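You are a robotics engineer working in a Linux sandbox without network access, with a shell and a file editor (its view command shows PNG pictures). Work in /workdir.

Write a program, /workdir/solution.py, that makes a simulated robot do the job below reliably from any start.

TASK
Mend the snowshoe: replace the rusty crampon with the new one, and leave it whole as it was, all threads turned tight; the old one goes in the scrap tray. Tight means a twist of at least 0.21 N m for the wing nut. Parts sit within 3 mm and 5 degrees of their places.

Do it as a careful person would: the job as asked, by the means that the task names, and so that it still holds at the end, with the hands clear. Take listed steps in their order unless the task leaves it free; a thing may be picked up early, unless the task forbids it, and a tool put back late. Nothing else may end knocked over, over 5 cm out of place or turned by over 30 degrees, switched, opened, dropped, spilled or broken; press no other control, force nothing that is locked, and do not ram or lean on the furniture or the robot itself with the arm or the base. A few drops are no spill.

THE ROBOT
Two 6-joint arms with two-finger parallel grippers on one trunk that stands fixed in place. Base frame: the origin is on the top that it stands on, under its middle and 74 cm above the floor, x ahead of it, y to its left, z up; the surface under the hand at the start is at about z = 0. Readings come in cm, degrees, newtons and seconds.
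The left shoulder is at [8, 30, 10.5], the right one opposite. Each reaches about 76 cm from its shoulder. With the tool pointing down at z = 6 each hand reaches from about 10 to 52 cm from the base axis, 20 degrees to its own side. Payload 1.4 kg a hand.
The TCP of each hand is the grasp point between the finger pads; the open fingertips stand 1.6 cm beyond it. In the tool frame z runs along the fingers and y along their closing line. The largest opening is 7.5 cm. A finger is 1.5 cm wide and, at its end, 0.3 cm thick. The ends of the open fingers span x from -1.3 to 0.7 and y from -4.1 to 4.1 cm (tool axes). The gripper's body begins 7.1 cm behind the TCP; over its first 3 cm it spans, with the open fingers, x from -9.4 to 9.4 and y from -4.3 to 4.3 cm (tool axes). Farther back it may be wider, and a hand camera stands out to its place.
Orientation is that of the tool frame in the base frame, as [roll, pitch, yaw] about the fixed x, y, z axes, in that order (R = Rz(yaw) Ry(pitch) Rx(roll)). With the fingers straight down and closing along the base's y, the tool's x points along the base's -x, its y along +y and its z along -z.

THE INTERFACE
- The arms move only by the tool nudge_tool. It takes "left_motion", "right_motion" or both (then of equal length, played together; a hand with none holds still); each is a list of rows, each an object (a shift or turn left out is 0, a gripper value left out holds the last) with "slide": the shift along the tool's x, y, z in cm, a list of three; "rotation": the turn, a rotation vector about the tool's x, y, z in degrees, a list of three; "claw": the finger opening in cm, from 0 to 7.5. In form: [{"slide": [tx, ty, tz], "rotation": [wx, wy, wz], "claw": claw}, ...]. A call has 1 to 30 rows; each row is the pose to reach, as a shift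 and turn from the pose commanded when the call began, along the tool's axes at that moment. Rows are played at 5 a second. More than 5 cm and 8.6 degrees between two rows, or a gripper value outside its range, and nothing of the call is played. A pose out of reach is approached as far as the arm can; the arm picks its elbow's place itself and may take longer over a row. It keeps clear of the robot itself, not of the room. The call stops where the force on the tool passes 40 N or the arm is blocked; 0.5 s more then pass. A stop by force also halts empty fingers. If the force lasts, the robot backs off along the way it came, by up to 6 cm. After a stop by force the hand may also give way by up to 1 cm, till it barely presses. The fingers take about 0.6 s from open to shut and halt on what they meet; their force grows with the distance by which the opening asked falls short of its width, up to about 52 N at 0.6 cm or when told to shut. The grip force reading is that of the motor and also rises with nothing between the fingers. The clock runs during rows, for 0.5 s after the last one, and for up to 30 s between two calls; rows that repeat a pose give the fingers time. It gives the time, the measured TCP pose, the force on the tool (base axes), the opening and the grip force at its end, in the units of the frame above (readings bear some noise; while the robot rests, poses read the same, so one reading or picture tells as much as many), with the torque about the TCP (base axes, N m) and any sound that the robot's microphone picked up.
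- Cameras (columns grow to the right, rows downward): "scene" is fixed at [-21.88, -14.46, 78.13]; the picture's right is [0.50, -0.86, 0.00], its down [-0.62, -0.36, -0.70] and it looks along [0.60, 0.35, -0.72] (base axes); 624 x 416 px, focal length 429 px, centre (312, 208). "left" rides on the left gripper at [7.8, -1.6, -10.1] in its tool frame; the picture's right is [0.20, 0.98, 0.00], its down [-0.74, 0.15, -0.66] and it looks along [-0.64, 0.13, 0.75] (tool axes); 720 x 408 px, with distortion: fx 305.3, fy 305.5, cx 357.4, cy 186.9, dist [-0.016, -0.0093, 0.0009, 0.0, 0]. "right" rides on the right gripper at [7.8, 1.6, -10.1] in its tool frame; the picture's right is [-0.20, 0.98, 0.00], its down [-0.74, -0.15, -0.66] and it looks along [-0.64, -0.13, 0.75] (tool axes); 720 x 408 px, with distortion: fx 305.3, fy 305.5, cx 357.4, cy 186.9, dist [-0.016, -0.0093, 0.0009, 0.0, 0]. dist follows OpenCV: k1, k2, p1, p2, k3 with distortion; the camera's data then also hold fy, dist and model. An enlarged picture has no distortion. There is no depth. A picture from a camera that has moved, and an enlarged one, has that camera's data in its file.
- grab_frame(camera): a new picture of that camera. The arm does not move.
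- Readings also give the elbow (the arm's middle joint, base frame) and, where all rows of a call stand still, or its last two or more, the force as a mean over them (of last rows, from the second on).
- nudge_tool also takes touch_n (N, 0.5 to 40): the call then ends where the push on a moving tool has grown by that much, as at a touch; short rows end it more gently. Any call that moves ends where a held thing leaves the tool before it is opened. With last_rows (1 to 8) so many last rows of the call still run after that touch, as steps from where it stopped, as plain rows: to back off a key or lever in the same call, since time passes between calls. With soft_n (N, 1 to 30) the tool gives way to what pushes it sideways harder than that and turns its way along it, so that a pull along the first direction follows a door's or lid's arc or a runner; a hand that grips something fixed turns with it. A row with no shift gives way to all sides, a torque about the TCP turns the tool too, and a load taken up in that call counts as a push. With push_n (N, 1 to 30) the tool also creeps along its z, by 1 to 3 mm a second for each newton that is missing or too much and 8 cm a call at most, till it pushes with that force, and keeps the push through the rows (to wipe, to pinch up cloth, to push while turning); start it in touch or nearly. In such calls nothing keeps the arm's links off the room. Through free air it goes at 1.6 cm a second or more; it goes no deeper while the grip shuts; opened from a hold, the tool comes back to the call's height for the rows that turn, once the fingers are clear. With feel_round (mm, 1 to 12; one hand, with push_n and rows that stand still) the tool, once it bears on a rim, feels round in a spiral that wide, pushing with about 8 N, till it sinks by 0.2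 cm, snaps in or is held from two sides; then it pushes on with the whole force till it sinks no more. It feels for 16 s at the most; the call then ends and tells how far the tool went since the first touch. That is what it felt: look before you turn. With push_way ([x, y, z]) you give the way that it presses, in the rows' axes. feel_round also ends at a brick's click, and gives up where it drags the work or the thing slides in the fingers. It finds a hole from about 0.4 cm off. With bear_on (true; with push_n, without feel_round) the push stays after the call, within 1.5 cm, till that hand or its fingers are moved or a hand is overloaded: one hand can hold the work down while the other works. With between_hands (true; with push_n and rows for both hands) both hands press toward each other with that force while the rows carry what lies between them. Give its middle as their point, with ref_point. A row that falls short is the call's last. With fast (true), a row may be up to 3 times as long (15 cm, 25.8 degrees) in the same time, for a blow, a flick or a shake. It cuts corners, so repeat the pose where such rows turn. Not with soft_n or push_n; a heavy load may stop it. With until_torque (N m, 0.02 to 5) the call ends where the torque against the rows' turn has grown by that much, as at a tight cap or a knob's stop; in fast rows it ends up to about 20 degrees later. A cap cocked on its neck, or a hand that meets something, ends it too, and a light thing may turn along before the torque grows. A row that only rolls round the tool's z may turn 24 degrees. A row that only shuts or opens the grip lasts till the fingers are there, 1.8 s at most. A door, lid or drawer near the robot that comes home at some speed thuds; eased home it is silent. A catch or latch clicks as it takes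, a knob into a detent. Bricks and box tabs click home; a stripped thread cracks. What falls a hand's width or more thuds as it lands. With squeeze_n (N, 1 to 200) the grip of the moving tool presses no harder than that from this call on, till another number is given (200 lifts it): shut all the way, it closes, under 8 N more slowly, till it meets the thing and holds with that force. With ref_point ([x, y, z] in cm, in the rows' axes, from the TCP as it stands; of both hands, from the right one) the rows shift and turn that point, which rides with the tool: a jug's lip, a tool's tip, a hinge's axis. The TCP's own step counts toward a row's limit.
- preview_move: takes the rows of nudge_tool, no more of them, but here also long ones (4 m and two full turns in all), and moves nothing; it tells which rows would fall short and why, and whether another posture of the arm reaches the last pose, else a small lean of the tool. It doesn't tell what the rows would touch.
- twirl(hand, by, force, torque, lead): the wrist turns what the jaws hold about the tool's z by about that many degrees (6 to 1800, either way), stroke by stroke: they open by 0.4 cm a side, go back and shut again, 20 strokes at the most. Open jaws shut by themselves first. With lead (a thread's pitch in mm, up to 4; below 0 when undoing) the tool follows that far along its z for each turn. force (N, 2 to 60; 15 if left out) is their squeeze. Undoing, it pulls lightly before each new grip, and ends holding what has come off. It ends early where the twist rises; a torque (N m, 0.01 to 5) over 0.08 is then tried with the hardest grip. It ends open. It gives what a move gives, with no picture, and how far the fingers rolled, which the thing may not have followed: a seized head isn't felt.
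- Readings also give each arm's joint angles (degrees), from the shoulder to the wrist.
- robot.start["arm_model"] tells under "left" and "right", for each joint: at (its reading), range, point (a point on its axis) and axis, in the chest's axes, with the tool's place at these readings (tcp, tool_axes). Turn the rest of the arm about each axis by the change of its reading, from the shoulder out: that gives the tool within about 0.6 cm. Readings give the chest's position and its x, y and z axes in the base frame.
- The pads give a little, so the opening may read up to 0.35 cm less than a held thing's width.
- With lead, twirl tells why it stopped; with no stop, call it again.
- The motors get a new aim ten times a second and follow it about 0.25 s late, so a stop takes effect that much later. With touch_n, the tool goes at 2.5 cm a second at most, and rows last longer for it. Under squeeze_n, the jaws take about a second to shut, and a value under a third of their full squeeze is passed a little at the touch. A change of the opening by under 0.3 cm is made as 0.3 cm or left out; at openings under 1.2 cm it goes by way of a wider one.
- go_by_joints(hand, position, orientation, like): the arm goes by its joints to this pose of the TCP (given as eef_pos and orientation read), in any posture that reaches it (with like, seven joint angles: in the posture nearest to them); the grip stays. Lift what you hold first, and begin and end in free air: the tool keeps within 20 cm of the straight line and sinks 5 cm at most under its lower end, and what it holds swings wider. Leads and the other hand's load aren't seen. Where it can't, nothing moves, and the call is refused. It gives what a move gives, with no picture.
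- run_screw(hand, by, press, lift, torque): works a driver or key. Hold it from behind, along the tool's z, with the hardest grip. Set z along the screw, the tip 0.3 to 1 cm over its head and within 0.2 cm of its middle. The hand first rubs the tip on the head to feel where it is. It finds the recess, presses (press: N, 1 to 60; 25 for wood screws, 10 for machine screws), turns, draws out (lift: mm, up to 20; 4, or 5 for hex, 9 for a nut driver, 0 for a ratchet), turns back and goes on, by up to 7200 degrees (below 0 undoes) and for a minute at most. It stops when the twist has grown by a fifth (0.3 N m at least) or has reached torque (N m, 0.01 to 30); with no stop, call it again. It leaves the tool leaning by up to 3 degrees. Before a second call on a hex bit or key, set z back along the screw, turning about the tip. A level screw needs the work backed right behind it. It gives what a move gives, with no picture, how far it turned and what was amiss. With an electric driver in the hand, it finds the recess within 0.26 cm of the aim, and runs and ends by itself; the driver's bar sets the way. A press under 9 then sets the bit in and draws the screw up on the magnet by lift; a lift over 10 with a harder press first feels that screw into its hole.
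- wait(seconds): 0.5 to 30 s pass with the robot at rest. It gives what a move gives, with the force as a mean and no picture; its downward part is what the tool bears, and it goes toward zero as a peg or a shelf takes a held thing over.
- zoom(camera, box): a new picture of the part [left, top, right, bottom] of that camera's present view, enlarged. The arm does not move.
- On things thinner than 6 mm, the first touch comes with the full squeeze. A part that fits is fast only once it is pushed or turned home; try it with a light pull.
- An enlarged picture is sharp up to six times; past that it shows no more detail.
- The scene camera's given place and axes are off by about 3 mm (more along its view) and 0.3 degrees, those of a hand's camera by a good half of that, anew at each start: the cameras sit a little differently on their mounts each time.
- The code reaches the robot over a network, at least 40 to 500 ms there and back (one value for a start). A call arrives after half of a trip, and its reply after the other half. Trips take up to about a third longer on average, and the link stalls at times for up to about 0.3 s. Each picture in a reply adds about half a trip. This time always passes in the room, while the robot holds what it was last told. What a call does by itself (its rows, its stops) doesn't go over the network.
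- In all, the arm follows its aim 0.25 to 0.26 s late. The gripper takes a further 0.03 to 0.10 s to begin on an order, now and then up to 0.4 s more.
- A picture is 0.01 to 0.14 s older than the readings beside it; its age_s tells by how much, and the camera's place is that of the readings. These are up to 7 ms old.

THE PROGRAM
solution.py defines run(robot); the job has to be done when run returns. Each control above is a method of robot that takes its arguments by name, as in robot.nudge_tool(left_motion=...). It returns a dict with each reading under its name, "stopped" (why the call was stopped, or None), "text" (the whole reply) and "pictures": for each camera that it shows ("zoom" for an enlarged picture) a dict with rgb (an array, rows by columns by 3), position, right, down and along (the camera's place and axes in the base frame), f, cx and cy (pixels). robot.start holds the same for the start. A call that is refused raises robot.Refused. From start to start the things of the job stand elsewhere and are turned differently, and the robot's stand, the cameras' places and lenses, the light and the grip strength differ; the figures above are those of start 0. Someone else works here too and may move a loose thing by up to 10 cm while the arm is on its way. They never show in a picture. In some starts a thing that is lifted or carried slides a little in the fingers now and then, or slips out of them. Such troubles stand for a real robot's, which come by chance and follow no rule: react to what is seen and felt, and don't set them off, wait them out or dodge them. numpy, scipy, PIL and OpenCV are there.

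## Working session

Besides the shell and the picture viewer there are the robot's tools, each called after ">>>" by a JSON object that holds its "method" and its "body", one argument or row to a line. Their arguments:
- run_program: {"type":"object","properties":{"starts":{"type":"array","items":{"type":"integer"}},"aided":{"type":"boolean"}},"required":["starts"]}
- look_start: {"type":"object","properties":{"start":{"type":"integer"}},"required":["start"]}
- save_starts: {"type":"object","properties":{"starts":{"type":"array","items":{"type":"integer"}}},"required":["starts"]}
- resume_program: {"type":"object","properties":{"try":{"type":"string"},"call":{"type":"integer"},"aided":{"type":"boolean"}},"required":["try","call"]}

Start 0 reads:
clock: 0.0
left_eef_pos: [39.8, 29.59, 12.72]
left_orientation: [-179.7, -0.8, -179.9]
left_contact_force: [-0.5, 0.2, -0.2]
left_ft_torque: [-0.03, 0.01, -0.01]
left_finger_gap: 7.49
left_gripper_force: 0.2
left_joint angles: [0.5, 25.5, 0.0, 72.8, 82.4, 89.7, 0.5]
left_elbow: [19.42, 29.89, 34.31]
right_eef_pos: [39.85, -29.6, 12.76]
right_orientation: [179.7, -1.1, -179.8]
right_contact_force: [0.6, -0.2, 0.5]
right_ft_torque: [0.03, -0.01, 0.0]
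right_finger_gap: 7.49
right_gripper_force: 0.2
right_joint angles: [0.5, 26.1, 0.0, 72.0, 83.0, 89.7, 0.4]
right_elbow: [19.61, -29.89, 34.21]
chest position: [-0.01, 0.0, 10.5]
chest axes: [[1.0, 0.0, 0.0], [0.0, 1.0, 0.0], [0.0, 0.0, 1.0]]
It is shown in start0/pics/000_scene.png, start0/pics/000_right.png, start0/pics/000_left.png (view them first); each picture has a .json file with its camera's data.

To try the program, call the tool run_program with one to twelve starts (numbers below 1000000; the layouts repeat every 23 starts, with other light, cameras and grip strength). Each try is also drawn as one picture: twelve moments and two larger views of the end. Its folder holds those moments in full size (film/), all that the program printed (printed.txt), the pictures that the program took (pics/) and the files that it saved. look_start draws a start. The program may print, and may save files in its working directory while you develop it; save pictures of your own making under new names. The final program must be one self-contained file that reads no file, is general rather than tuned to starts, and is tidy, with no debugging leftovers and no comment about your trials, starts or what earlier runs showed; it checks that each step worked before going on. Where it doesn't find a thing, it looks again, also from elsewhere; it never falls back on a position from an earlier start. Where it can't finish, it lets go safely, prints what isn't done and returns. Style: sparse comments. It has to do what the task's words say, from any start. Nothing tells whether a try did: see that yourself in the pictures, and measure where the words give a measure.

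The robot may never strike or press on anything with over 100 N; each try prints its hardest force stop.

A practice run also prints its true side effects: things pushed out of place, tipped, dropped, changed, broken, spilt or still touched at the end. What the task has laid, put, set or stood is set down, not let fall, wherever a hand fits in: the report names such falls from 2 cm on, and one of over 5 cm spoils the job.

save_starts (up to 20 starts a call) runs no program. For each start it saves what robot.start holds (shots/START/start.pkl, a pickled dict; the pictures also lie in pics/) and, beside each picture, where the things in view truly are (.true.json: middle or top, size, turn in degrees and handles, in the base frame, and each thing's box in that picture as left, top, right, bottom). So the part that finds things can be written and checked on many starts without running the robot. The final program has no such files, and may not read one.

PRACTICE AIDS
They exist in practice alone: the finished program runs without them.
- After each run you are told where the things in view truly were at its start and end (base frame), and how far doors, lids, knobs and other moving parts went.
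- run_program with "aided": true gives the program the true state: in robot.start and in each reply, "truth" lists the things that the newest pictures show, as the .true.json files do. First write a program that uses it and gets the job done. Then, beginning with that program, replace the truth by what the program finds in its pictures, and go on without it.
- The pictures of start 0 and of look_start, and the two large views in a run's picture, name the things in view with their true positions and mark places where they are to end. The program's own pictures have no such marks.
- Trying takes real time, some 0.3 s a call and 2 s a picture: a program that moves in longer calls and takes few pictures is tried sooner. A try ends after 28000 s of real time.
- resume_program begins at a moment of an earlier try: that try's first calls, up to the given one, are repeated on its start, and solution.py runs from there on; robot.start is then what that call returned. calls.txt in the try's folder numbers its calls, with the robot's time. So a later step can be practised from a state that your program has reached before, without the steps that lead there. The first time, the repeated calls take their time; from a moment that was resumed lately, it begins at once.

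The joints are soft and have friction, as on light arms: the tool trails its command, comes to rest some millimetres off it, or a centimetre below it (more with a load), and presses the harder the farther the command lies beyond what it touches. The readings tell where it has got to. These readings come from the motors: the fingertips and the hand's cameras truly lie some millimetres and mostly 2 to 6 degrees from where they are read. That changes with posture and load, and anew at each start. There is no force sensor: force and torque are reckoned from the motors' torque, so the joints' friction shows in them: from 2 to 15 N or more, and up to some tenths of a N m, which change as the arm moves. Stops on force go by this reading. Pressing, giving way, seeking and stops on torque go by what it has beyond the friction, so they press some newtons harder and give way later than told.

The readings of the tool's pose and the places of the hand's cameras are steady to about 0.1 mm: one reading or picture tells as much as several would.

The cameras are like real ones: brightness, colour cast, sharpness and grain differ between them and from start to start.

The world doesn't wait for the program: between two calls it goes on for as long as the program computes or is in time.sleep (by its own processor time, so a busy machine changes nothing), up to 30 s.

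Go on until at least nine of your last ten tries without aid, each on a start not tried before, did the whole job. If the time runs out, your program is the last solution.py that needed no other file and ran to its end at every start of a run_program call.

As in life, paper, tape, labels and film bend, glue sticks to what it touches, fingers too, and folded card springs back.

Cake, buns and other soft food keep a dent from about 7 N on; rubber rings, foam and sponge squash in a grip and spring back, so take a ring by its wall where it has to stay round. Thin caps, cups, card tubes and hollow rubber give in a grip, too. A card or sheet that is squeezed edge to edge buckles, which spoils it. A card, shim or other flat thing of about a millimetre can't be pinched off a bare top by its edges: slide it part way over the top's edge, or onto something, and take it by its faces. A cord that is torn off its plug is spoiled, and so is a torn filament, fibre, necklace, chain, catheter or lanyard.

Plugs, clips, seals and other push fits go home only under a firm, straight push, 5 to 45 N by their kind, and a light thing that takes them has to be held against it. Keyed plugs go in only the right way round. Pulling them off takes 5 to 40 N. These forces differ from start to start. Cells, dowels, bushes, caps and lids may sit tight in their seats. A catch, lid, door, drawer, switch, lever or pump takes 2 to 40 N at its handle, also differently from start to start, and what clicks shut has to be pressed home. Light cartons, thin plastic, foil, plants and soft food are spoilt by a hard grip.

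```bash
cd /workdir; ls -laR . | head -50; cat start0/pics/*.json; nproc; free -g; python3 -V
```

```text
.:
total 16
drwxr-xr-x  4 agent agent 4096 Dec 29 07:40 .
drwxr-xr-x 22 root  root  4096 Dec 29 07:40 ..
drwxr-xr-x  2 agent agent 4096 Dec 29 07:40 pics
drwxr-xr-x  3 agent agent 4096 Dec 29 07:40 start0

./pics:
total 8
drwxr-xr-x 2 agent agent 4096 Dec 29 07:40 .
drwxr-xr-x 4 agent agent 4096 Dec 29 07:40 ..

./start0:
total 12
drwxr-xr-x 3 agent agent 4096 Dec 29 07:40 .
drwxr-xr-x 4 agent agent 4096 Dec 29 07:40 ..
drwxr-xr-x 2 agent agent 4096 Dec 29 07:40 pics

./start0/pics:
total 1176
drwxr-xr-x 2 agent agent   4096 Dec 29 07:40 .
drwxr-xr-x 3 agent agent   4096 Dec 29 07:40 ..
-rw-r--r-- 1 agent agent    270 Jan  1  1970 000_left.json
-rw-r--r-- 1 agent agent 373413 Jan  1  1970 000_left.png
-rw-r--r-- 1 agent agent    272 Jan  1  1970 000_right.json
-rw-r--r-- 1 agent agent 403955 Jan  1  1970 000_right.png
-rw-r--r-- 1 agent agent    197 Jan  1  1970 000_scene.json
-rw-r--r-- 1 agent agent 397385 Jan  1  1970 000_scene.png
{"position": [32.22, 28.11, 22.95], "right": [-0.2041, 0.979, -0.0019], "down": [0.7482, 0.1573, 0.6446], "along": [0.6313, 0.1301, -0.7645], "f": 305.3, "cx": 357.4, "cy": 186.9, "fy": 305.5, "dist": [-0.016, -0.0093, 0.0009, 0.0, 0], "model": "radial", "age_s": 0.036}{"position": [32.24, -28.11, 23.02], "right": [0.1998, 0.9799, -0.0003], "down": [0.7525, -0.1533, 0.6404], "along": [0.6275, -0.1281, -0.768], "f": 305.3, "cx": 357.4, "cy": 186.9, "fy": 305.5, "dist": [-0.016, -0.0093, 0.0009, 0.0, 0], "model": "radial", "age_s": 0.023}{"position": [-21.88, -14.46, 78.13], "right": [0.5029, -0.8644, 0.0], "down": [-0.6191, -0.3602, -0.6978], "along": [0.6032, 0.3509, -0.7163], "f": 429.2, "cx": 312.0, "cy": 208.0, "age_s": 0.028}2
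               total        used        free      shared  buff/cache   available
Mem:               3           0           3           0           0           3
Swap:              0           0           0
Python 3.13.15
```

View /workdir/start0/pics/000_scene.png

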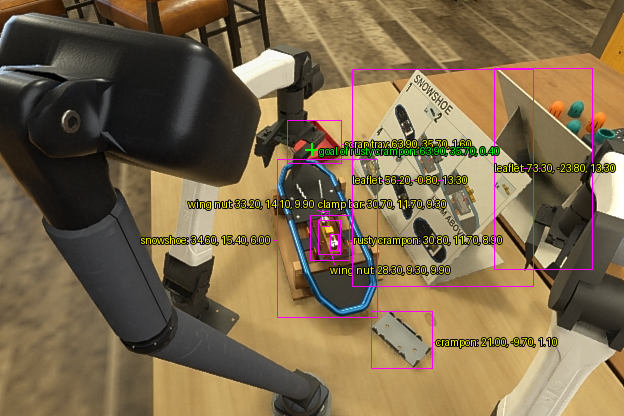

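View /workdir/start0/pics/000_right.png

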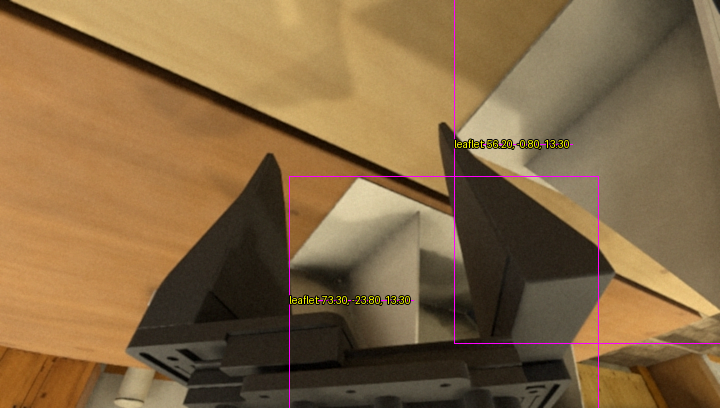

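View /workdir/start0/pics/000_left.png

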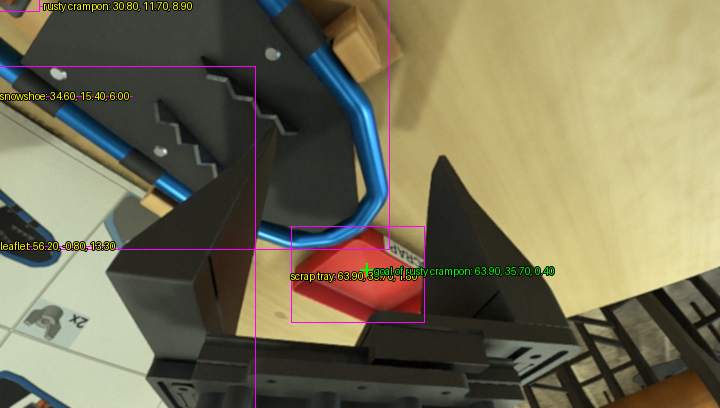

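>>> {"method": "save_starts", "body": {
  "starts": [0,1,2,3,4,5,6,7,8,9,10,11,12,13,14,15,16,17,18,19]
}}

```text
shots/0: start.pkl, pics/000_scene.true.json, pics/000_right.true.json, pics/000_left.true.json
shots/1: start.pkl, pics/000_scene.true.json, pics/000_right.true.json, pics/000_left.true.json
shots/2: start.pkl, pics/000_scene.true.json, pics/000_right.true.json, pics/000_left.true.json
shots/3: start.pkl, pics/000_scene.true.json, pics/000_right.true.json, pics/000_left.true.json
shots/4: start.pkl, pics/000_scene.true.json, pics/000_right.true.json, pics/000_left.true.json
shots/5: start.pkl, pics/000_scene.true.json, pics/000_right.true.json, pics/000_left.true.json
shots/6: start.pkl, pics/000_scene.true.json, pics/000_right.true.json, pics/000_left.true.json
shots/7: start.pkl, pics/000_scene.true.json, pics/000_right.true.json, pics/000_left.true.json
shots/8: start.pkl, pics/000_scene.true.json, pics/000_right.true.json, pics/000_left.true.json
shots/9: start.pkl, pics/000_scene.true.json, pics/000_right.true.json, pics/000_left.true.json
shots/10: start.pkl, pics/000_scene.true.json, pics/000_right.true.json, pics/000_left.true.json
shots/11: start.pkl, pics/000_scene.true.json, pics/000_right.true.json, pics/000_left.true.json
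shots/12: start.pkl, pics/000_scene.true.json, pics/000_right.true.json, pics/000_left.true.json
shots/13: start.pkl, pics/000_scene.true.json, pics/000_right.true.json, pics/000_left.true.json
shots/14: start.pkl, pics/000_scene.true.json, pics/000_right.true.json, pics/000_left.true.json
shots/15: start.pkl, pics/000_scene.true.json, pics/000_right.true.json, pics/000_left.true.json
shots/16: start.pkl, pics/000_scene.true.json, pics/000_right.true.json, pics/000_left.true.json
shots/17: start.pkl, pics/000_scene.true.json, pics/000_right.true.json, pics/000_left.true.json
shots/18: start.pkl, pics/000_scene.true.json, pics/000_right.true.json, pics/000_left.true.json
shots/19: start.pkl, pics/000_scene.true.json, pics/000_right.true.json, pics/000_left.true.json
```

>>> {"method": "save_starts", "body": {
  "starts": [20,21,22]
}}

```text
shots/20: start.pkl, pics/000_scene.true.json, pics/000_right.true.json, pics/000_left.true.json
shots/21: start.pkl, pics/000_scene.true.json, pics/000_right.true.json, pics/000_left.true.json
shots/22: start.pkl, pics/000_scene.true.json, pics/000_right.true.json, pics/000_left.true.json
```

```bash
cd /workdir; ls shots/0 shots/0/pics; cat shots/0/pics/000_scene.true.json; echo; python3 -c "
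import pickle
s=pickle.load(open('shots/0/start.pkl','rb'))
for k,v in s.items():
    if k=='pictures':
        for c,p in v.items(): print(c,{a:(b if a!='rgb' else b.shape) for a,b in p.items()})
    else: print(k,':',v)
"; pip list 2>/dev/null
```

```text
shots/0:
pics
start.pkl

shots/0/pics:
000_left.json
000_left.png
000_left.true.json
000_right.json
000_right.png
000_right.true.json
000_scene.json
000_scene.png
000_scene.true.json
{"time_s": 0.0, "things": [{"name": "crampon", "centre": [21.0, -9.7, 1.1], "size": [10.8, 5.4, 2.1], "yaw": -108.0, "tilt": 0, "foot_top_z": [0.0, 2.1], "box": [371, 311, 432, 368]}, {"name": "clamp bar", "centre": [30.7, 11.7, 9.3], "size": [9.2, 2.1, 2.3], "yaw": -135.0, "tilt": 0, "foot_top_z": [8.1, 10.4], "box": [318, 220, 340, 254]}, {"name": "wing nut", "centre": [33.2, 14.1, 9.9], "size": [3.0, 1.7, 2.5], "yaw": -135.0, "tilt": 0, "foot_top_z": [8.6, 11.1], "box": [321, 211, 329, 226]}, {"name": "wing nut", "centre": [28.3, 9.3, 9.9], "size": [3.0, 1.7, 2.5], "yaw": -135.0, "tilt": 0, "foot_top_z": [8.6, 11.1], "box": [330, 234, 338, 250]}, {"name": "rusty crampon", "centre": [30.8, 11.7, 8.9], "size": [10.8, 5.4, 2.1], "yaw": -135.0, "tilt": 0, "foot_top_z": [7.8, 9.9], "box": [310, 215, 349, 260]}, {"name": "scrap", "top": [63.9, 35.7, 0.4], "size": [15.4, 11.4], "yaw": -122.0}, {"name": "snowshoe", "centre": [34.6, 15.4, 6.0], "size": [44.8, 15.7, 7.4], "yaw": -135.0, "tilt": 0, "foot_top_z": [2.3, 9.8], "box": [277, 159, 377, 317]}, {"name": "scrap tray", "centre": [63.9, 35.7, 1.6], "size": [16.0, 12.0, 3.2], "yaw": -122.0, "tilt": 0, "foot_top_z": [0.0, 3.2], "box": [287, 120, 341, 163]}, {"name": "leaflet", "centre": [56.2, -0.8, 13.3], "size": [42.0, 19.3, 26.5], "yaw": -131.0, "tilt": 0, "foot_top_z": [0.0, 26.5], "box":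 [352, 69, 533, 286]}, {"name": "leaflet", "centre": [73.3, -23.8, 13.3], "size": [42.0, 19.3, 26.5], "yaw": 45.0, "tilt": 0, "foot_top_z": [0.0, 26.5], "box": [494, 68, 592, 269]}]}
stopped : None
text : clock: 0.0
left_eef_pos: [39.8, 29.59, 12.72]
left_orientation: [-179.7, -0.8, -179.9]
left_contact_force: [-0.5, 0.2, -0.2]
left_ft_torque: [-0.03, 0.01, -0.01]
left_finger_gap: 7.49
left_gripper_force: 0.2
left_joint angles: [0.5, 25.5, 0.0, 72.8, 82.4, 89.7, 0.5]
left_elbow: [19.42, 29.89, 34.31]
right_eef_pos: [39.85, -29.6, 12.76]
right_orientation: [179.7, -1.1, -179.8]
right_contact_force: [0.6, -0.2, 0.5]
right_ft_torque: [0.03, -0.01, 0.0]
right_finger_gap: 7.49
right_gripper_force: 0.2
right_joint angles: [0.5, 26.1, 0.0, 72.0, 83.0, 89.7, 0.4]
right_elbow: [19.61, -29.89, 34.21]
chest position: [-0.01, 0.0, 10.5]
chest axes: [[1.0, 0.0, 0.0], [0.0, 1.0, 0.0], [0.0, 0.0, 1.0]]
clock : 0.0
left_eef_pos : [39.8, 29.59, 12.72]
left_orientation : [-179.7, -0.8, -179.9]
left_contact_force : [-0.5, 0.2, -0.2]
left_ft_torque : [-0.03, 0.01, -0.01]
left_finger_gap : 7.49
left_gripper_force : 0.2
left_joint angles : [0.5, 25.5, 0.0, 72.8, 82.4, 89.7, 0.5]
left_elbow : [19.42, 29.89, 34.31]
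right_eef_pos : [39.85, -29.6, 12.76]
right_orientation : [179.7, -1.1, -179.8]
right_contact_force : [0.6, -0.2, 0.5]
right_ft_torque : [0.03, -0.01, 0.0]
right_finger_gap : 7.49
right_gripper_force : 0.2
right_joint angles : [0.5, 26.1, 0.0, 72.0, 83.0, 89.7, 0.4]
right_elbow : [19.61, -29.89, 34.21]
chest position : [-0.01, 0.0, 10.5]
chest axes : [[1.0, 0.0, 0.0], [0.0, 1.0, 0.0], [0.0, 0.0, 1.0]]
scene {'position': array([-21.88, -14.46,  78.13]), 'right': array([ 0.5029, -0.8644,  0.    ]), 'down': array([-0.6191, -0.3602, -0.6978]), 'along': array([ 0.6032,  0.3509, -0.7163]), 'f': 429.2, 'cx': 312.0, 'cy': 208.0, 'age_s': 0.028, 'rgb': (416, 624, 3)}
right {'position': array([ 32.24, -28.11,  23.02]), 'right': array([ 1.998e-01,  9.799e-01, -3.000e-04]), 'down': array([ 0.7525, -0.1533,  0.6404]), 'along': array([ 0.6275, -0.1281, -0.768 ]), 'f': 305.3, 'cx': 357.4, 'cy': 186.9, 'fy': 305.5, 'dist': array([-0.016 , -0.0093,  0.0009,  0.    ,  0.    ]), 'model': 'radial', 'age_s': 0.023, 'rgb': (408, 720, 3)}
left {'position': array([32.22, 28.11, 22.95]), 'right': array([-0.2041,  0.979 , -0.0019]), 'down': array([0.7482, 0.1573, 0.6446]), 'along': array([ 0.6313,  0.1301, -0.7645]), 'f': 305.3, 'cx': 357.4, 'cy': 186.9, 'fy': 305.5, 'dist': array([-0.016 , -0.0093,  0.0009,  0.    ,  0.    ]), 'model': 'radial', 'age_s': 0.036, 'rgb': (408, 720, 3)}
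arm_model : {'left': {'at': [0.49, 25.53, 0.01, 72.83, 82.4, 89.71, 0.54], 'range': [[-148.0, 173.0], [-88.0, 118.0], [0.0, 0.0], [2.0, 175.0], [-88.0, 88.0], [2.0, 178.0], [-118.0, 118.0]], 'point': [[6.0, 30.0, -4.09], [8.0, 29.98, 0.0], [8.0, 29.98, 0.0], [19.38, 29.88, 23.83], [44.49, 29.67, 26.2], [48.34, 29.64, 18.75], [44.34, 29.66, 15.27]], 'axis': [[0.0, 0.0, -1.0], [0.0085, 1.0, 0.0], [0.0, 0.0, 0.0], [0.0085, 1.0, 0.0], [0.0085, 1.0, 0.0], [0.9999, -0.0085, -0.0132], [0.0133, 0.0049, 0.9999]], 'slides': [False, False, False, False, False, False, False], 'tcp': [39.77, 29.59, 2.23], 'tool_axes': [[-0.9999, -0.0009, 0.0133], [-0.001, 1.0, -0.0049], [-0.0133, -0.0049, -0.9999]]}, 'right': {'at': [0.52, 26.13, 0.0, 71.96, 83.0, 89.74, 0.35], 'range': [[-148.0, 173.0], [-88.0, 118.0], [0.0, 0.0], [2.0, 175.0], [-88.0, 88.0], [2.0, 178.0], [-118.0, 118.0]], 'point': [[6.0, -30.0, -4.09], [8.0, -29.98, 0.0], [8.0, -29.98, 0.0], [19.63, -29.87, 23.7], [44.73, -29.65, 26.2], [48.54, -29.61, 18.72], [44.52, -29.63, 15.27]], 'axis': [[0.0, 0.0, 1.0], [-0.0091, 1.0, 0.0], [0.0, 0.0, 0.0], [-0.0091, 1.0, 0.0], [-0.0091, 1.0, 0.0], [-0.9998, -0.0091, 0.019], [-0.0191, 0.0044, -0.9998]], 'slides': [False, False, False, False, False, False, False], 'tcp': [39.87, -29.59, 2.26], 'tool_axes': [[-0.9998, -0.0029, 0.0191], [-0.0029, 1.0, 0.0045], [-0.0191, 0.0044, -0.9998]]}}
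```

```bash
cd /workdir; python3 -c "
import json
for i in range(23):
    t=json.load(open(f'shots/{i}/pics/000_scene.true.json'))['things']
    print(i)
    for o in t:
        if o['name'] in ('scrap',): continue
        print('   ',o['name'],o.get('centre'),o['size'],o['yaw'],o.get('tilt'))
"; python3 -c "
import numpy,scipy,cv2,PIL;print(numpy.__version__,scipy.__version__,cv2.__version__,PIL.__version__)"; python3 -c "import torch" ; python3 -c "import sklearn"; python3 -c "import matplotlib"; which gcc g++ cc
```

```text
0
    crampon [21.0, -9.7, 1.1] [10.8, 5.4, 2.1] -108.0 0
    clamp bar [30.7, 11.7, 9.3] [9.2, 2.1, 2.3] -135.0 0
    wing nut [33.2, 14.1, 9.9] [3.0, 1.7, 2.5] -135.0 0
    wing nut [28.3, 9.3, 9.9] [3.0, 1.7, 2.5] -135.0 0
    rusty crampon [30.8, 11.7, 8.9] [10.8, 5.4, 2.1] -135.0 0
    snowshoe [34.6, 15.4, 6.0] [44.8, 15.7, 7.4] -135.0 0
    scrap tray [63.9, 35.7, 1.6] [16.0, 12.0, 3.2] -122.0 0
    leaflet [56.2, -0.8, 13.3] [42.0, 19.3, 26.5] -131.0 0
    leaflet [73.3, -23.8, 13.3] [42.0, 19.3, 26.5] 45.0 0
1
    crampon [29.9, -4.0, 1.1] [10.8, 5.4, 2.1] -19.0 0
    clamp bar [33.5, 20.0, 9.3] [9.2, 2.1, 2.3] -90.0 0
    wing nut [33.5, 23.4, 9.9] [3.0, 1.7, 2.5] -90.0 0
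    wing nut [33.5, 16.6, 9.9] [3.0, 1.7, 2.5] -90.0 0
    rusty crampon [33.5, 20.0, 8.9] [10.8, 5.4, 2.1] -90.0 0
    snowshoe [33.5, 25.4, 6.0] [44.8, 15.7, 7.4] -90.0 0
    leaflet [56.8, 26.6, 13.3] [42.0, 19.3, 26.5] -80.0 0
    scrap tray [22.5, 60.8, 1.6] [16.0, 12.0, 3.2] -112.0 0
2
    crampon [42.1, -17.7, 1.1] [10.8, 5.4, 2.1] 178.0 0
    clamp bar [33.5, 10.0, 9.3] [9.2, 2.1, 2.3] -90.0 0
    wing nut [33.5, 13.4, 9.9] [3.0, 1.7, 2.5] -90.0 0
    wing nut [33.5, 6.6, 9.9] [3.0, 1.7, 2.5] -90.0 0
    rusty crampon [33.5, 10.0, 8.9] [10.8, 5.4, 2.1] -90.0 0
    snowshoe [33.5, 15.4, 6.0] [44.8, 15.7, 7.4] -90.0 0
    leaflet [61.6, 26.5, 13.3] [42.0, 19.3, 26.5] -92.0 0
    scrap tray [34.9, 53.4, 1.6] [16.0, 12.0, 3.2] -109.0 0
3
    crampon [39.3, -15.0, 1.1] [10.8, 5.4, 2.1] 159.0 0
    clamp bar [33.5, 20.0, 9.3] [9.2, 2.1, 2.3] -90.0 0
    wing nut [33.5, 23.4, 9.9] [3.0, 1.7, 2.5] -90.0 0
    wing nut [33.5, 16.6, 9.9] [3.0, 1.7, 2.5] -90.0 0
    rusty crampon [33.5, 20.0, 8.9] [10.8, 5.4, 2.1] -90.0 0
    snowshoe [33.5, 25.4, 6.0] [44.8, 15.7, 7.4] -90.0 0
    leaflet [60.3, 29.8, 13.3] [42.0, 19.3, 26.5] -84.0 0
    scrap tray [35.3, 59.6, 1.6] [16.0, 12.0, 3.2] -69.0 0
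4
    crampon [27.2, -26.8, 1.1] [10.8, 5.4, 2.1] -63.0 0
    clamp bar [33.5, 10.0, 9.3] [9.2, 2.1, 2.3] -90.0 0
    wing nut [33.5, 13.4, 9.9] [3.0, 1.7, 2.5] -90.0 0
    wing nut [33.5, 6.6, 9.9] [3.0, 1.7, 2.5] -90.0 0
    rusty crampon [33.5, 10.0, 8.9] [10.8, 5.4, 2.1] -90.0 0
    snowshoe [33.5, 15.4, 6.0] [44.8, 15.7, 7.4] -90.0 0
    leaflet [57.2, 25.6, 13.3] [42.0, 19.3, 26.5] -94.0 0
    scrap tray [35.1, 49.5, 1.6] [16.0, 12.0, 3.2] -120.0 0
5
    crampon [27.9, -9.1, 1.1] [10.8, 5.4, 2.1] -45.0 0
    clamp bar [33.5, 20.0, 9.3] [9.2, 2.1, 2.3] -90.0 0
    wing nut [33.5, 23.4, 9.9] [3.0, 1.7, 2.5] -90.0 0
    wing nut [33.5, 16.6, 9.9] [3.0, 1.7, 2.5] -90.0 0
    rusty crampon [33.5, 20.0, 8.9] [10.8, 5.4, 2.1] -90.0 0
    snowshoe [33.5, 25.4, 6.0] [44.8, 15.7, 7.4] -90.0 0
    leaflet [58.6, 30.8, 13.3] [42.0, 19.3, 26.5] -80.0 0
    scrap tray [30.1, 62.6, 1.6] [16.0, 12.0, 3.2] -106.0 0
6
    crampon [15.8, -16.1, 1.1] [10.8, 5.4, 2.1] 55.0 0
    clamp bar [23.7, 4.6, 9.3] [9.2, 2.1, 2.3] -135.0 0
    wing nut [26.1, 7.0, 9.9] [3.0, 1.7, 2.5] -135.0 0
    rusty crampon [23.7, 4.6, 8.9] [10.8, 5.4, 2.1] -135.0 0
    scrap tray [56.0, 32.3, 1.6] [16.0, 12.0, 3.2] -148.0 0
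    snowshoe [27.5, 8.4, 6.0] [44.8, 15.7, 7.4] -135.0 0
    leaflet [44.6, -18.1, 13.3] [42.0, 19.3, 26.5] -128.0 0
7
    crampon [21.0, -13.9, 1.1] [10.8, 5.4, 2.1] 168.0 0
    clamp bar [30.7, 11.7, 9.3] [9.2, 2.1, 2.3] -135.0 0
    wing nut [33.2, 14.1, 9.9] [3.0, 1.7, 2.5] -135.0 0
    wing nut [28.3, 9.3, 9.9] [3.0, 1.7, 2.5] -135.0 0
    rusty crampon [30.8, 11.7, 8.9] [10.8, 5.4, 2.1] -135.0 0
    snowshoe [34.6, 15.4, 6.0] [44.8, 15.7, 7.4] -135.0 0
    scrap tray [60.7, 43.4, 1.6] [16.0, 12.0, 3.2] -169.0 0
    leaflet [55.4, 0.9, 13.3] [42.0, 19.3, 26.5] -147.0 0
    leaflet [73.3, -23.8, 13.3] [42.0, 19.3, 26.5] 45.0 0
    long tube [71.1, -53.5, 8.3] [3.2, 3.0, 15.4] 45.0 0
8
    crampon [15.3, -4.2, 1.1] [10.8, 5.4, 2.1] -157.0 0
    clamp bar [27.2, 15.2, 9.3] [9.2, 2.1, 2.3] -135.0 0
    wing nut [29.6, 17.6, 9.9] [3.0, 1.7, 2.5] -135.0 0
    wing nut [24.8, 12.8, 9.9] [3.0, 1.7, 2.5] -135.0 0
    rusty crampon [27.2, 15.2, 8.9] [10.8, 5.4, 2.1] -135.0 0
    snowshoe [31.1, 19.0, 6.0] [44.8, 15.7, 7.4] -135.0 0
    scrap tray [48.1, 50.2, 1.6] [16.0, 12.0, 3.2] -151.0 0
    leaflet [59.2, 5.0, 13.3] [42.0, 19.3, 26.5] -136.0 0
    leaflet [69.7, -20.2, 13.3] [42.0, 19.3, 26.5] 45.0 0
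    long tube [67.6, -49.9, 8.3] [3.2, 3.0, 15.4] 45.0 0
9
    crampon [11.5, -10.6, 1.1] [10.8, 5.4, 2.1] 155.0 0
    clamp bar [30.7, 11.7, 9.3] [9.2, 2.1, 2.3] -135.0 0
    wing nut [33.2, 14.1, 9.9] [3.0, 1.7, 2.5] -135.0 0
    rusty crampon [30.8, 11.7, 8.9] [10.8, 5.4, 2.1] -135.0 0
    snowshoe [34.6, 15.4, 6.0] [44.8, 15.7, 7.4] -135.0 0
    leaflet [47.4, -8.7, 13.3] [42.0, 19.3, 26.5] -141.0 0
    scrap tray [50.6, 47.7, 1.6] [16.0, 12.0, 3.2] -103.0 0
    leaflet [73.3, -23.8, 13.3] [42.0, 19.3, 26.5] 45.0 0
    long tube [71.1, -53.5, 8.3] [3.2, 3.0, 15.4] 45.0 0
10
    crampon [9.4, -13.3, 1.1] [10.8, 5.4, 2.1] 131.0 0
    clamp bar [23.7, 4.6, 9.3] [9.2, 2.1, 2.3] -135.0 0
    wing nut [26.1, 7.0, 9.9] [3.0, 1.7, 2.5] -135.0 0
    wing nut [21.3, 2.2, 9.9] [3.0, 1.7, 2.5] -135.0 0
    rusty crampon [23.7, 4.6, 8.9] [10.8, 5.4, 2.1] -135.0 0
    scrap tray [58.8, 28.4, 1.6] [16.0, 12.0, 3.2] -142.0 0
    snowshoe [27.5, 8.4, 6.0] [44.8, 15.7, 7.4] -135.0 0
    leaflet [50.5, -7.2, 13.3] [42.0, 19.3, 26.5] -137.0 0
    leaflet [66.2, -30.9, 13.3] [42.0, 19.3, 26.5] 45.0 0
    long tube [64.1, -60.5, 8.3] [3.2, 3.0, 15.4] 45.0 0
11
    crampon [33.0, -22.2, 1.1] [10.8, 5.4, 2.1] -15.0 0
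    clamp bar [33.5, 10.0, 9.3] [9.2, 2.1, 2.3] -90.0 0
    wing nut [33.5, 13.4, 9.9] [3.0, 1.7, 2.5] -90.0 0
    wing nut [33.5, 6.6, 9.9] [3.0, 1.7, 2.5] -90.0 0
    rusty crampon [33.5, 10.0, 8.9] [10.8, 5.4, 2.1] -90.0 0
    leaflet [55.6, 27.6, 13.3] [42.0, 19.3, 26.5] -85.0 0
    snowshoe [33.5, 15.4, 6.0] [44.8, 15.7, 7.4] -90.0 0
    scrap tray [28.6, 50.9, 1.6] [16.0, 12.0, 3.2] -71.0 0
12
    crampon [9.0, -14.5, 1.1] [10.8, 5.4, 2.1] 84.0 0
    clamp bar [27.2, 8.1, 9.3] [9.2, 2.1, 2.3] -135.0 0
    wing nut [24.8, 5.7, 9.9] [3.0, 1.7, 2.5] -135.0 0
    rusty crampon [27.2, 8.1, 8.9] [10.8, 5.4, 2.1] -135.0 0
    snowshoe [31.1, 11.9, 6.0] [44.8, 15.7, 7.4] -135.0 0
    scrap tray [60.4, 35.0, 1.6] [16.0, 12.0, 3.2] -140.0 0
    leaflet [69.7, -27.3, 13.3] [42.0, 19.3, 26.5] 45.0 0
    leaflet [58.0, 0.9, 13.3] [42.0, 19.3, 26.5] -130.0 0
    long tube [67.6, -57.0, 8.3] [3.2, 3.0, 15.4] 45.0 0
13
    crampon [14.9, -0.4, 1.1] [10.8, 5.4, 2.1] 72.0 0
    clamp bar [30.7, 18.7, 9.3] [9.2, 2.1, 2.3] -135.0 0
    wing nut [33.2, 21.2, 9.9] [3.0, 1.7, 2.5] -135.0 0
    wing nut [28.3, 16.3, 9.9] [3.0, 1.7, 2.5] -135.0 0
    rusty crampon [30.8, 18.7, 8.9] [10.8, 5.4, 2.1] -135.0 0
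    snowshoe [34.6, 22.5, 6.0] [44.8, 15.7, 7.4] -135.0 0
    scrap tray [59.0, 46.0, 1.6] [16.0, 12.0, 3.2] -123.0 0
    leaflet [46.6, -3.2, 13.3] [42.0, 19.3, 26.5] -121.0 0
    long tube [71.1, -46.4, 8.3] [3.2, 3.0, 15.4] 45.0 0
    leaflet [73.3, -16.7, 13.3] [42.0, 19.3, 26.5] 45.0 0
14
    crampon [39.3, -18.3, 1.1] [10.8, 5.4, 2.1] 106.0 0
    clamp bar [33.5, 10.0, 9.3] [9.2, 2.1, 2.3] -90.0 0
    wing nut [33.5, 13.4, 9.9] [3.0, 1.7, 2.5] -90.0 0
    wing nut [33.5, 6.6, 9.9] [3.0, 1.7, 2.5] -90.0 0
    rusty crampon [33.5, 10.0, 8.9] [10.8, 5.4, 2.1] -90.0 0
    snowshoe [33.5, 15.4, 6.0] [44.8, 15.7, 7.4] -90.0 0
    scrap tray [26.8, 50.0, 1.6] [16.0, 12.0, 3.2] -97.0 0
    leaflet [58.9, 7.0, 13.3] [42.0, 19.3, 26.5] -103.0 0
15
    crampon [8.9, -4.8, 1.1] [10.8, 5.4, 2.1] -127.0 0
    clamp bar [30.7, 11.7, 9.3] [9.2, 2.1, 2.3] -135.0 0
    wing nut [33.2, 14.1, 9.9] [3.0, 1.7, 2.5] -135.0 0
    wing nut [28.3, 9.3, 9.9] [3.0, 1.7, 2.5] -135.0 0
    rusty crampon [30.8, 11.7, 8.9] [10.8, 5.4, 2.1] -135.0 0
    snowshoe [34.6, 15.4, 6.0] [44.8, 15.7, 7.4] -135.0 0
    scrap tray [62.5, 40.3, 1.6] [16.0, 12.0, 3.2] -125.0 0
    leaflet [56.3, -1.1, 13.3] [42.0, 19.3, 26.5] -149.0 0
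    leaflet [73.3, -23.8, 13.3] [42.0, 19.3, 26.5] 45.0 0
16
    crampon [33.3, -7.7, 1.1] [10.8, 5.4, 2.1] 141.0 0
    clamp bar [33.5, 20.0, 9.3] [9.2, 2.1, 2.3] -90.0 0
    wing nut [33.5, 23.4, 9.9] [3.0, 1.7, 2.5] -90.0 0
    wing nut [33.5, 16.6, 9.9] [3.0, 1.7, 2.5] -90.0 0
    rusty crampon [33.5, 20.0, 8.9] [10.8, 5.4, 2.1] -90.0 0
    snowshoe [33.5, 25.4, 6.0] [44.8, 15.7, 7.4] -90.0 0
    leaflet [61.8, 25.2, 13.3] [42.0, 19.3, 26.5] -91.0 0
    scrap tray [36.5, 63.3, 1.6] [16.0, 12.0, 3.2] -119.0 0
17
    crampon [11.6, -8.7, 1.1] [10.8, 5.4, 2.1] -112.0 0
    clamp bar [30.7, 11.7, 9.3] [9.2, 2.1, 2.3] -135.0 0
    wing nut [33.2, 14.1, 9.9] [3.0, 1.7, 2.5] -135.0 0
    wing nut [28.3, 9.3, 9.9] [3.0, 1.7, 2.5] -135.0 0
    rusty crampon [30.8, 11.7, 8.9] [10.8, 5.4, 2.1] -135.0 0
    snowshoe [34.6, 15.4, 6.0] [44.8, 15.7, 7.4] -135.0 0
    scrap tray [55.5, 44.7, 1.6] [16.0, 12.0, 3.2] -109.0 0
    leaflet [53.8, -6.4, 13.3] [42.0, 19.3, 26.5] -139.0 0
    leaflet [73.3, -23.8, 13.3] [42.0, 19.3, 26.5] 45.0 0
18
    crampon [38.2, -17.9, 1.1] [10.8, 5.4, 2.1] 39.0 0
    clamp bar [33.5, 10.0, 9.3] [9.2, 2.1, 2.3] -90.0 0
    wing nut [33.5, 13.4, 9.9] [3.0, 1.7, 2.5] -90.0 0
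    wing nut [33.5, 6.6, 9.9] [3.0, 1.7, 2.5] -90.0 0
    rusty crampon [33.5, 10.0, 8.9] [10.8, 5.4, 2.1] -90.0 0
    snowshoe [33.5, 15.4, 6.0] [44.8, 15.7, 7.4] -90.0 0
    scrap tray [32.0, 48.8, 1.6] [16.0, 12.0, 3.2] -84.0 0
    leaflet [57.2, 12.1, 13.3] [42.0, 19.3, 26.5] -83.0 0
19
    crampon [14.9, 4.5, 1.1] [10.8, 5.4, 2.1] -167.0 0
    clamp bar [30.7, 18.7, 9.3] [9.2, 2.1, 2.3] -135.0 0
    wing nut [33.2, 21.2, 9.9] [3.0, 1.7, 2.5] -135.0 0
    wing nut [28.3, 16.3, 9.9] [3.0, 1.7, 2.5] -135.0 0
    rusty crampon [30.8, 18.7, 8.9] [10.8, 5.4, 2.1] -135.0 0
    snowshoe [34.6, 22.5, 6.0] [44.8, 15.7, 7.4] -135.0 0
    leaflet [44.3, -3.6, 13.3] [42.0, 19.3, 26.5] -125.0 0
    scrap tray [62.0, 44.3, 1.6] [16.0, 12.0, 3.2] -165.0 0
    long tube [71.1, -46.4, 8.3] [3.2, 3.0, 15.4] 45.0 0
    leaflet [73.3, -16.7, 13.3] [42.0, 19.3, 26.5] 45.0 0
20
    crampon [22.6, -21.5, 1.1] [10.8, 5.4, 2.1] 127.0 0
    clamp bar [23.7, 4.6, 9.3] [9.2, 2.1, 2.3] -135.0 0
    wing nut [26.1, 7.0, 9.9] [3.0, 1.7, 2.5] -135.0 0
    wing nut [21.3, 2.2, 9.9] [3.0, 1.7, 2.5] -135.0 0
    rusty crampon [23.7, 4.6, 8.9] [10.8, 5.4, 2.1] -135.0 0
    scrap tray [44.2, 37.9, 1.6] [16.0, 12.0, 3.2] -141.0 0
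    snowshoe [27.5, 8.4, 6.0] [44.8, 15.7, 7.4] -135.0 0
    leaflet [66.2, -30.9, 13.3] [42.0, 19.3, 26.5] 45.0 0
    leaflet [51.1, -5.0, 13.3] [42.0, 19.3, 26.5] -146.0 0
    long tube [64.1, -60.5, 8.3] [3.2, 3.0, 15.4] 45.0 0
21
    crampon [22.4, -12.2, 1.1] [10.8, 5.4, 2.1] 31.0 0
    clamp bar [33.5, 20.0, 9.3] [9.2, 2.1, 2.3] -90.0 0
    wing nut [33.5, 23.4, 9.9] [3.0, 1.7, 2.5] -90.0 0
    wing nut [33.5, 16.6, 9.9] [3.0, 1.7, 2.5] -90.0 0
    rusty crampon [33.5, 20.0, 8.9] [10.8, 5.4, 2.1] -90.0 0
    snowshoe [33.5, 25.4, 6.0] [44.8, 15.7, 7.4] -90.0 0
    leaflet [56.2, 19.8, 13.3] [42.0, 19.3, 26.5] -100.0 0
    scrap tray [29.9, 63.2, 1.6] [16.0, 12.0, 3.2] -113.0 0
22
    crampon [31.2, -13.9, 1.1] [10.8, 5.4, 2.1] -19.0 0
    clamp bar [33.5, 10.0, 9.3] [9.2, 2.1, 2.3] -90.0 0
    wing nut [33.5, 13.4, 9.9] [3.0, 1.7, 2.5] -90.0 0
    wing nut [33.5, 6.6, 9.9] [3.0, 1.7, 2.5] -90.0 0
    rusty crampon [33.5, 10.0, 8.9] [10.8, 5.4, 2.1] -90.0 0
    snowshoe [33.5, 15.4, 6.0] [44.8, 15.7, 7.4] -90.0 0
    leaflet [59.1, 27.2, 13.3] [42.0, 19.3, 26.5] -88.0 0
    scrap tray [30.2, 51.9, 1.6] [16.0, 12.0, 3.2] -108.0 0
2.3.5 1.16.1 4.12.0 12.3.0Traceback (most recent call last):
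  File "<string>", line 1, in <module>
    import torch
ModuleNotFoundError: No module named 'torch'
Traceback (most recent call last):
  File "<string>", line 1, in <module>
    import sklearn
ModuleNotFoundError: No module named 'sklearn'
Traceback (most recent call last):
  File "<string>", line 1, in <module>
    import matplotlib
ModuleNotFoundError: No module named 'matplotlib'
which: no gcc in (/usr/local/sbin:/usr/local/bin:/usr/sbin:/usr/bin:/sbin:/bin)
which: no g++ in (/usr/local/sbin:/usr/local/bin:/usr/sbin:/usr/bin:/sbin:/bin)
which: no cc in (/usr/local/sbin:/usr/local/bin:/usr/sbin:/usr/bin:/sbin:/bin)
```

```bash
cd /workdir; mkdir -p v; cat > mont.py <<'E'
import pickle, numpy as np
from PIL import Image, ImageDraw
for k in range(4):
    M=Image.new('RGB',(624*3,416*2))
    for j in range(6):
        i=k*6+j
        if i>22: break
        s=pickle.load(open(f'shots/{i}/start.pkl','rb'))
        im=Image.fromarray(s['pictures']['scene']['rgb'])
        ImageDraw.Draw(im).text((5,5),str(i),fill=(255,255,0))
        M.paste(im,(624*(j%3),416*(j//3)))
    M.save(f'v/m{k}.png')
E
python3 mont.py
```

```text
(no output)
```

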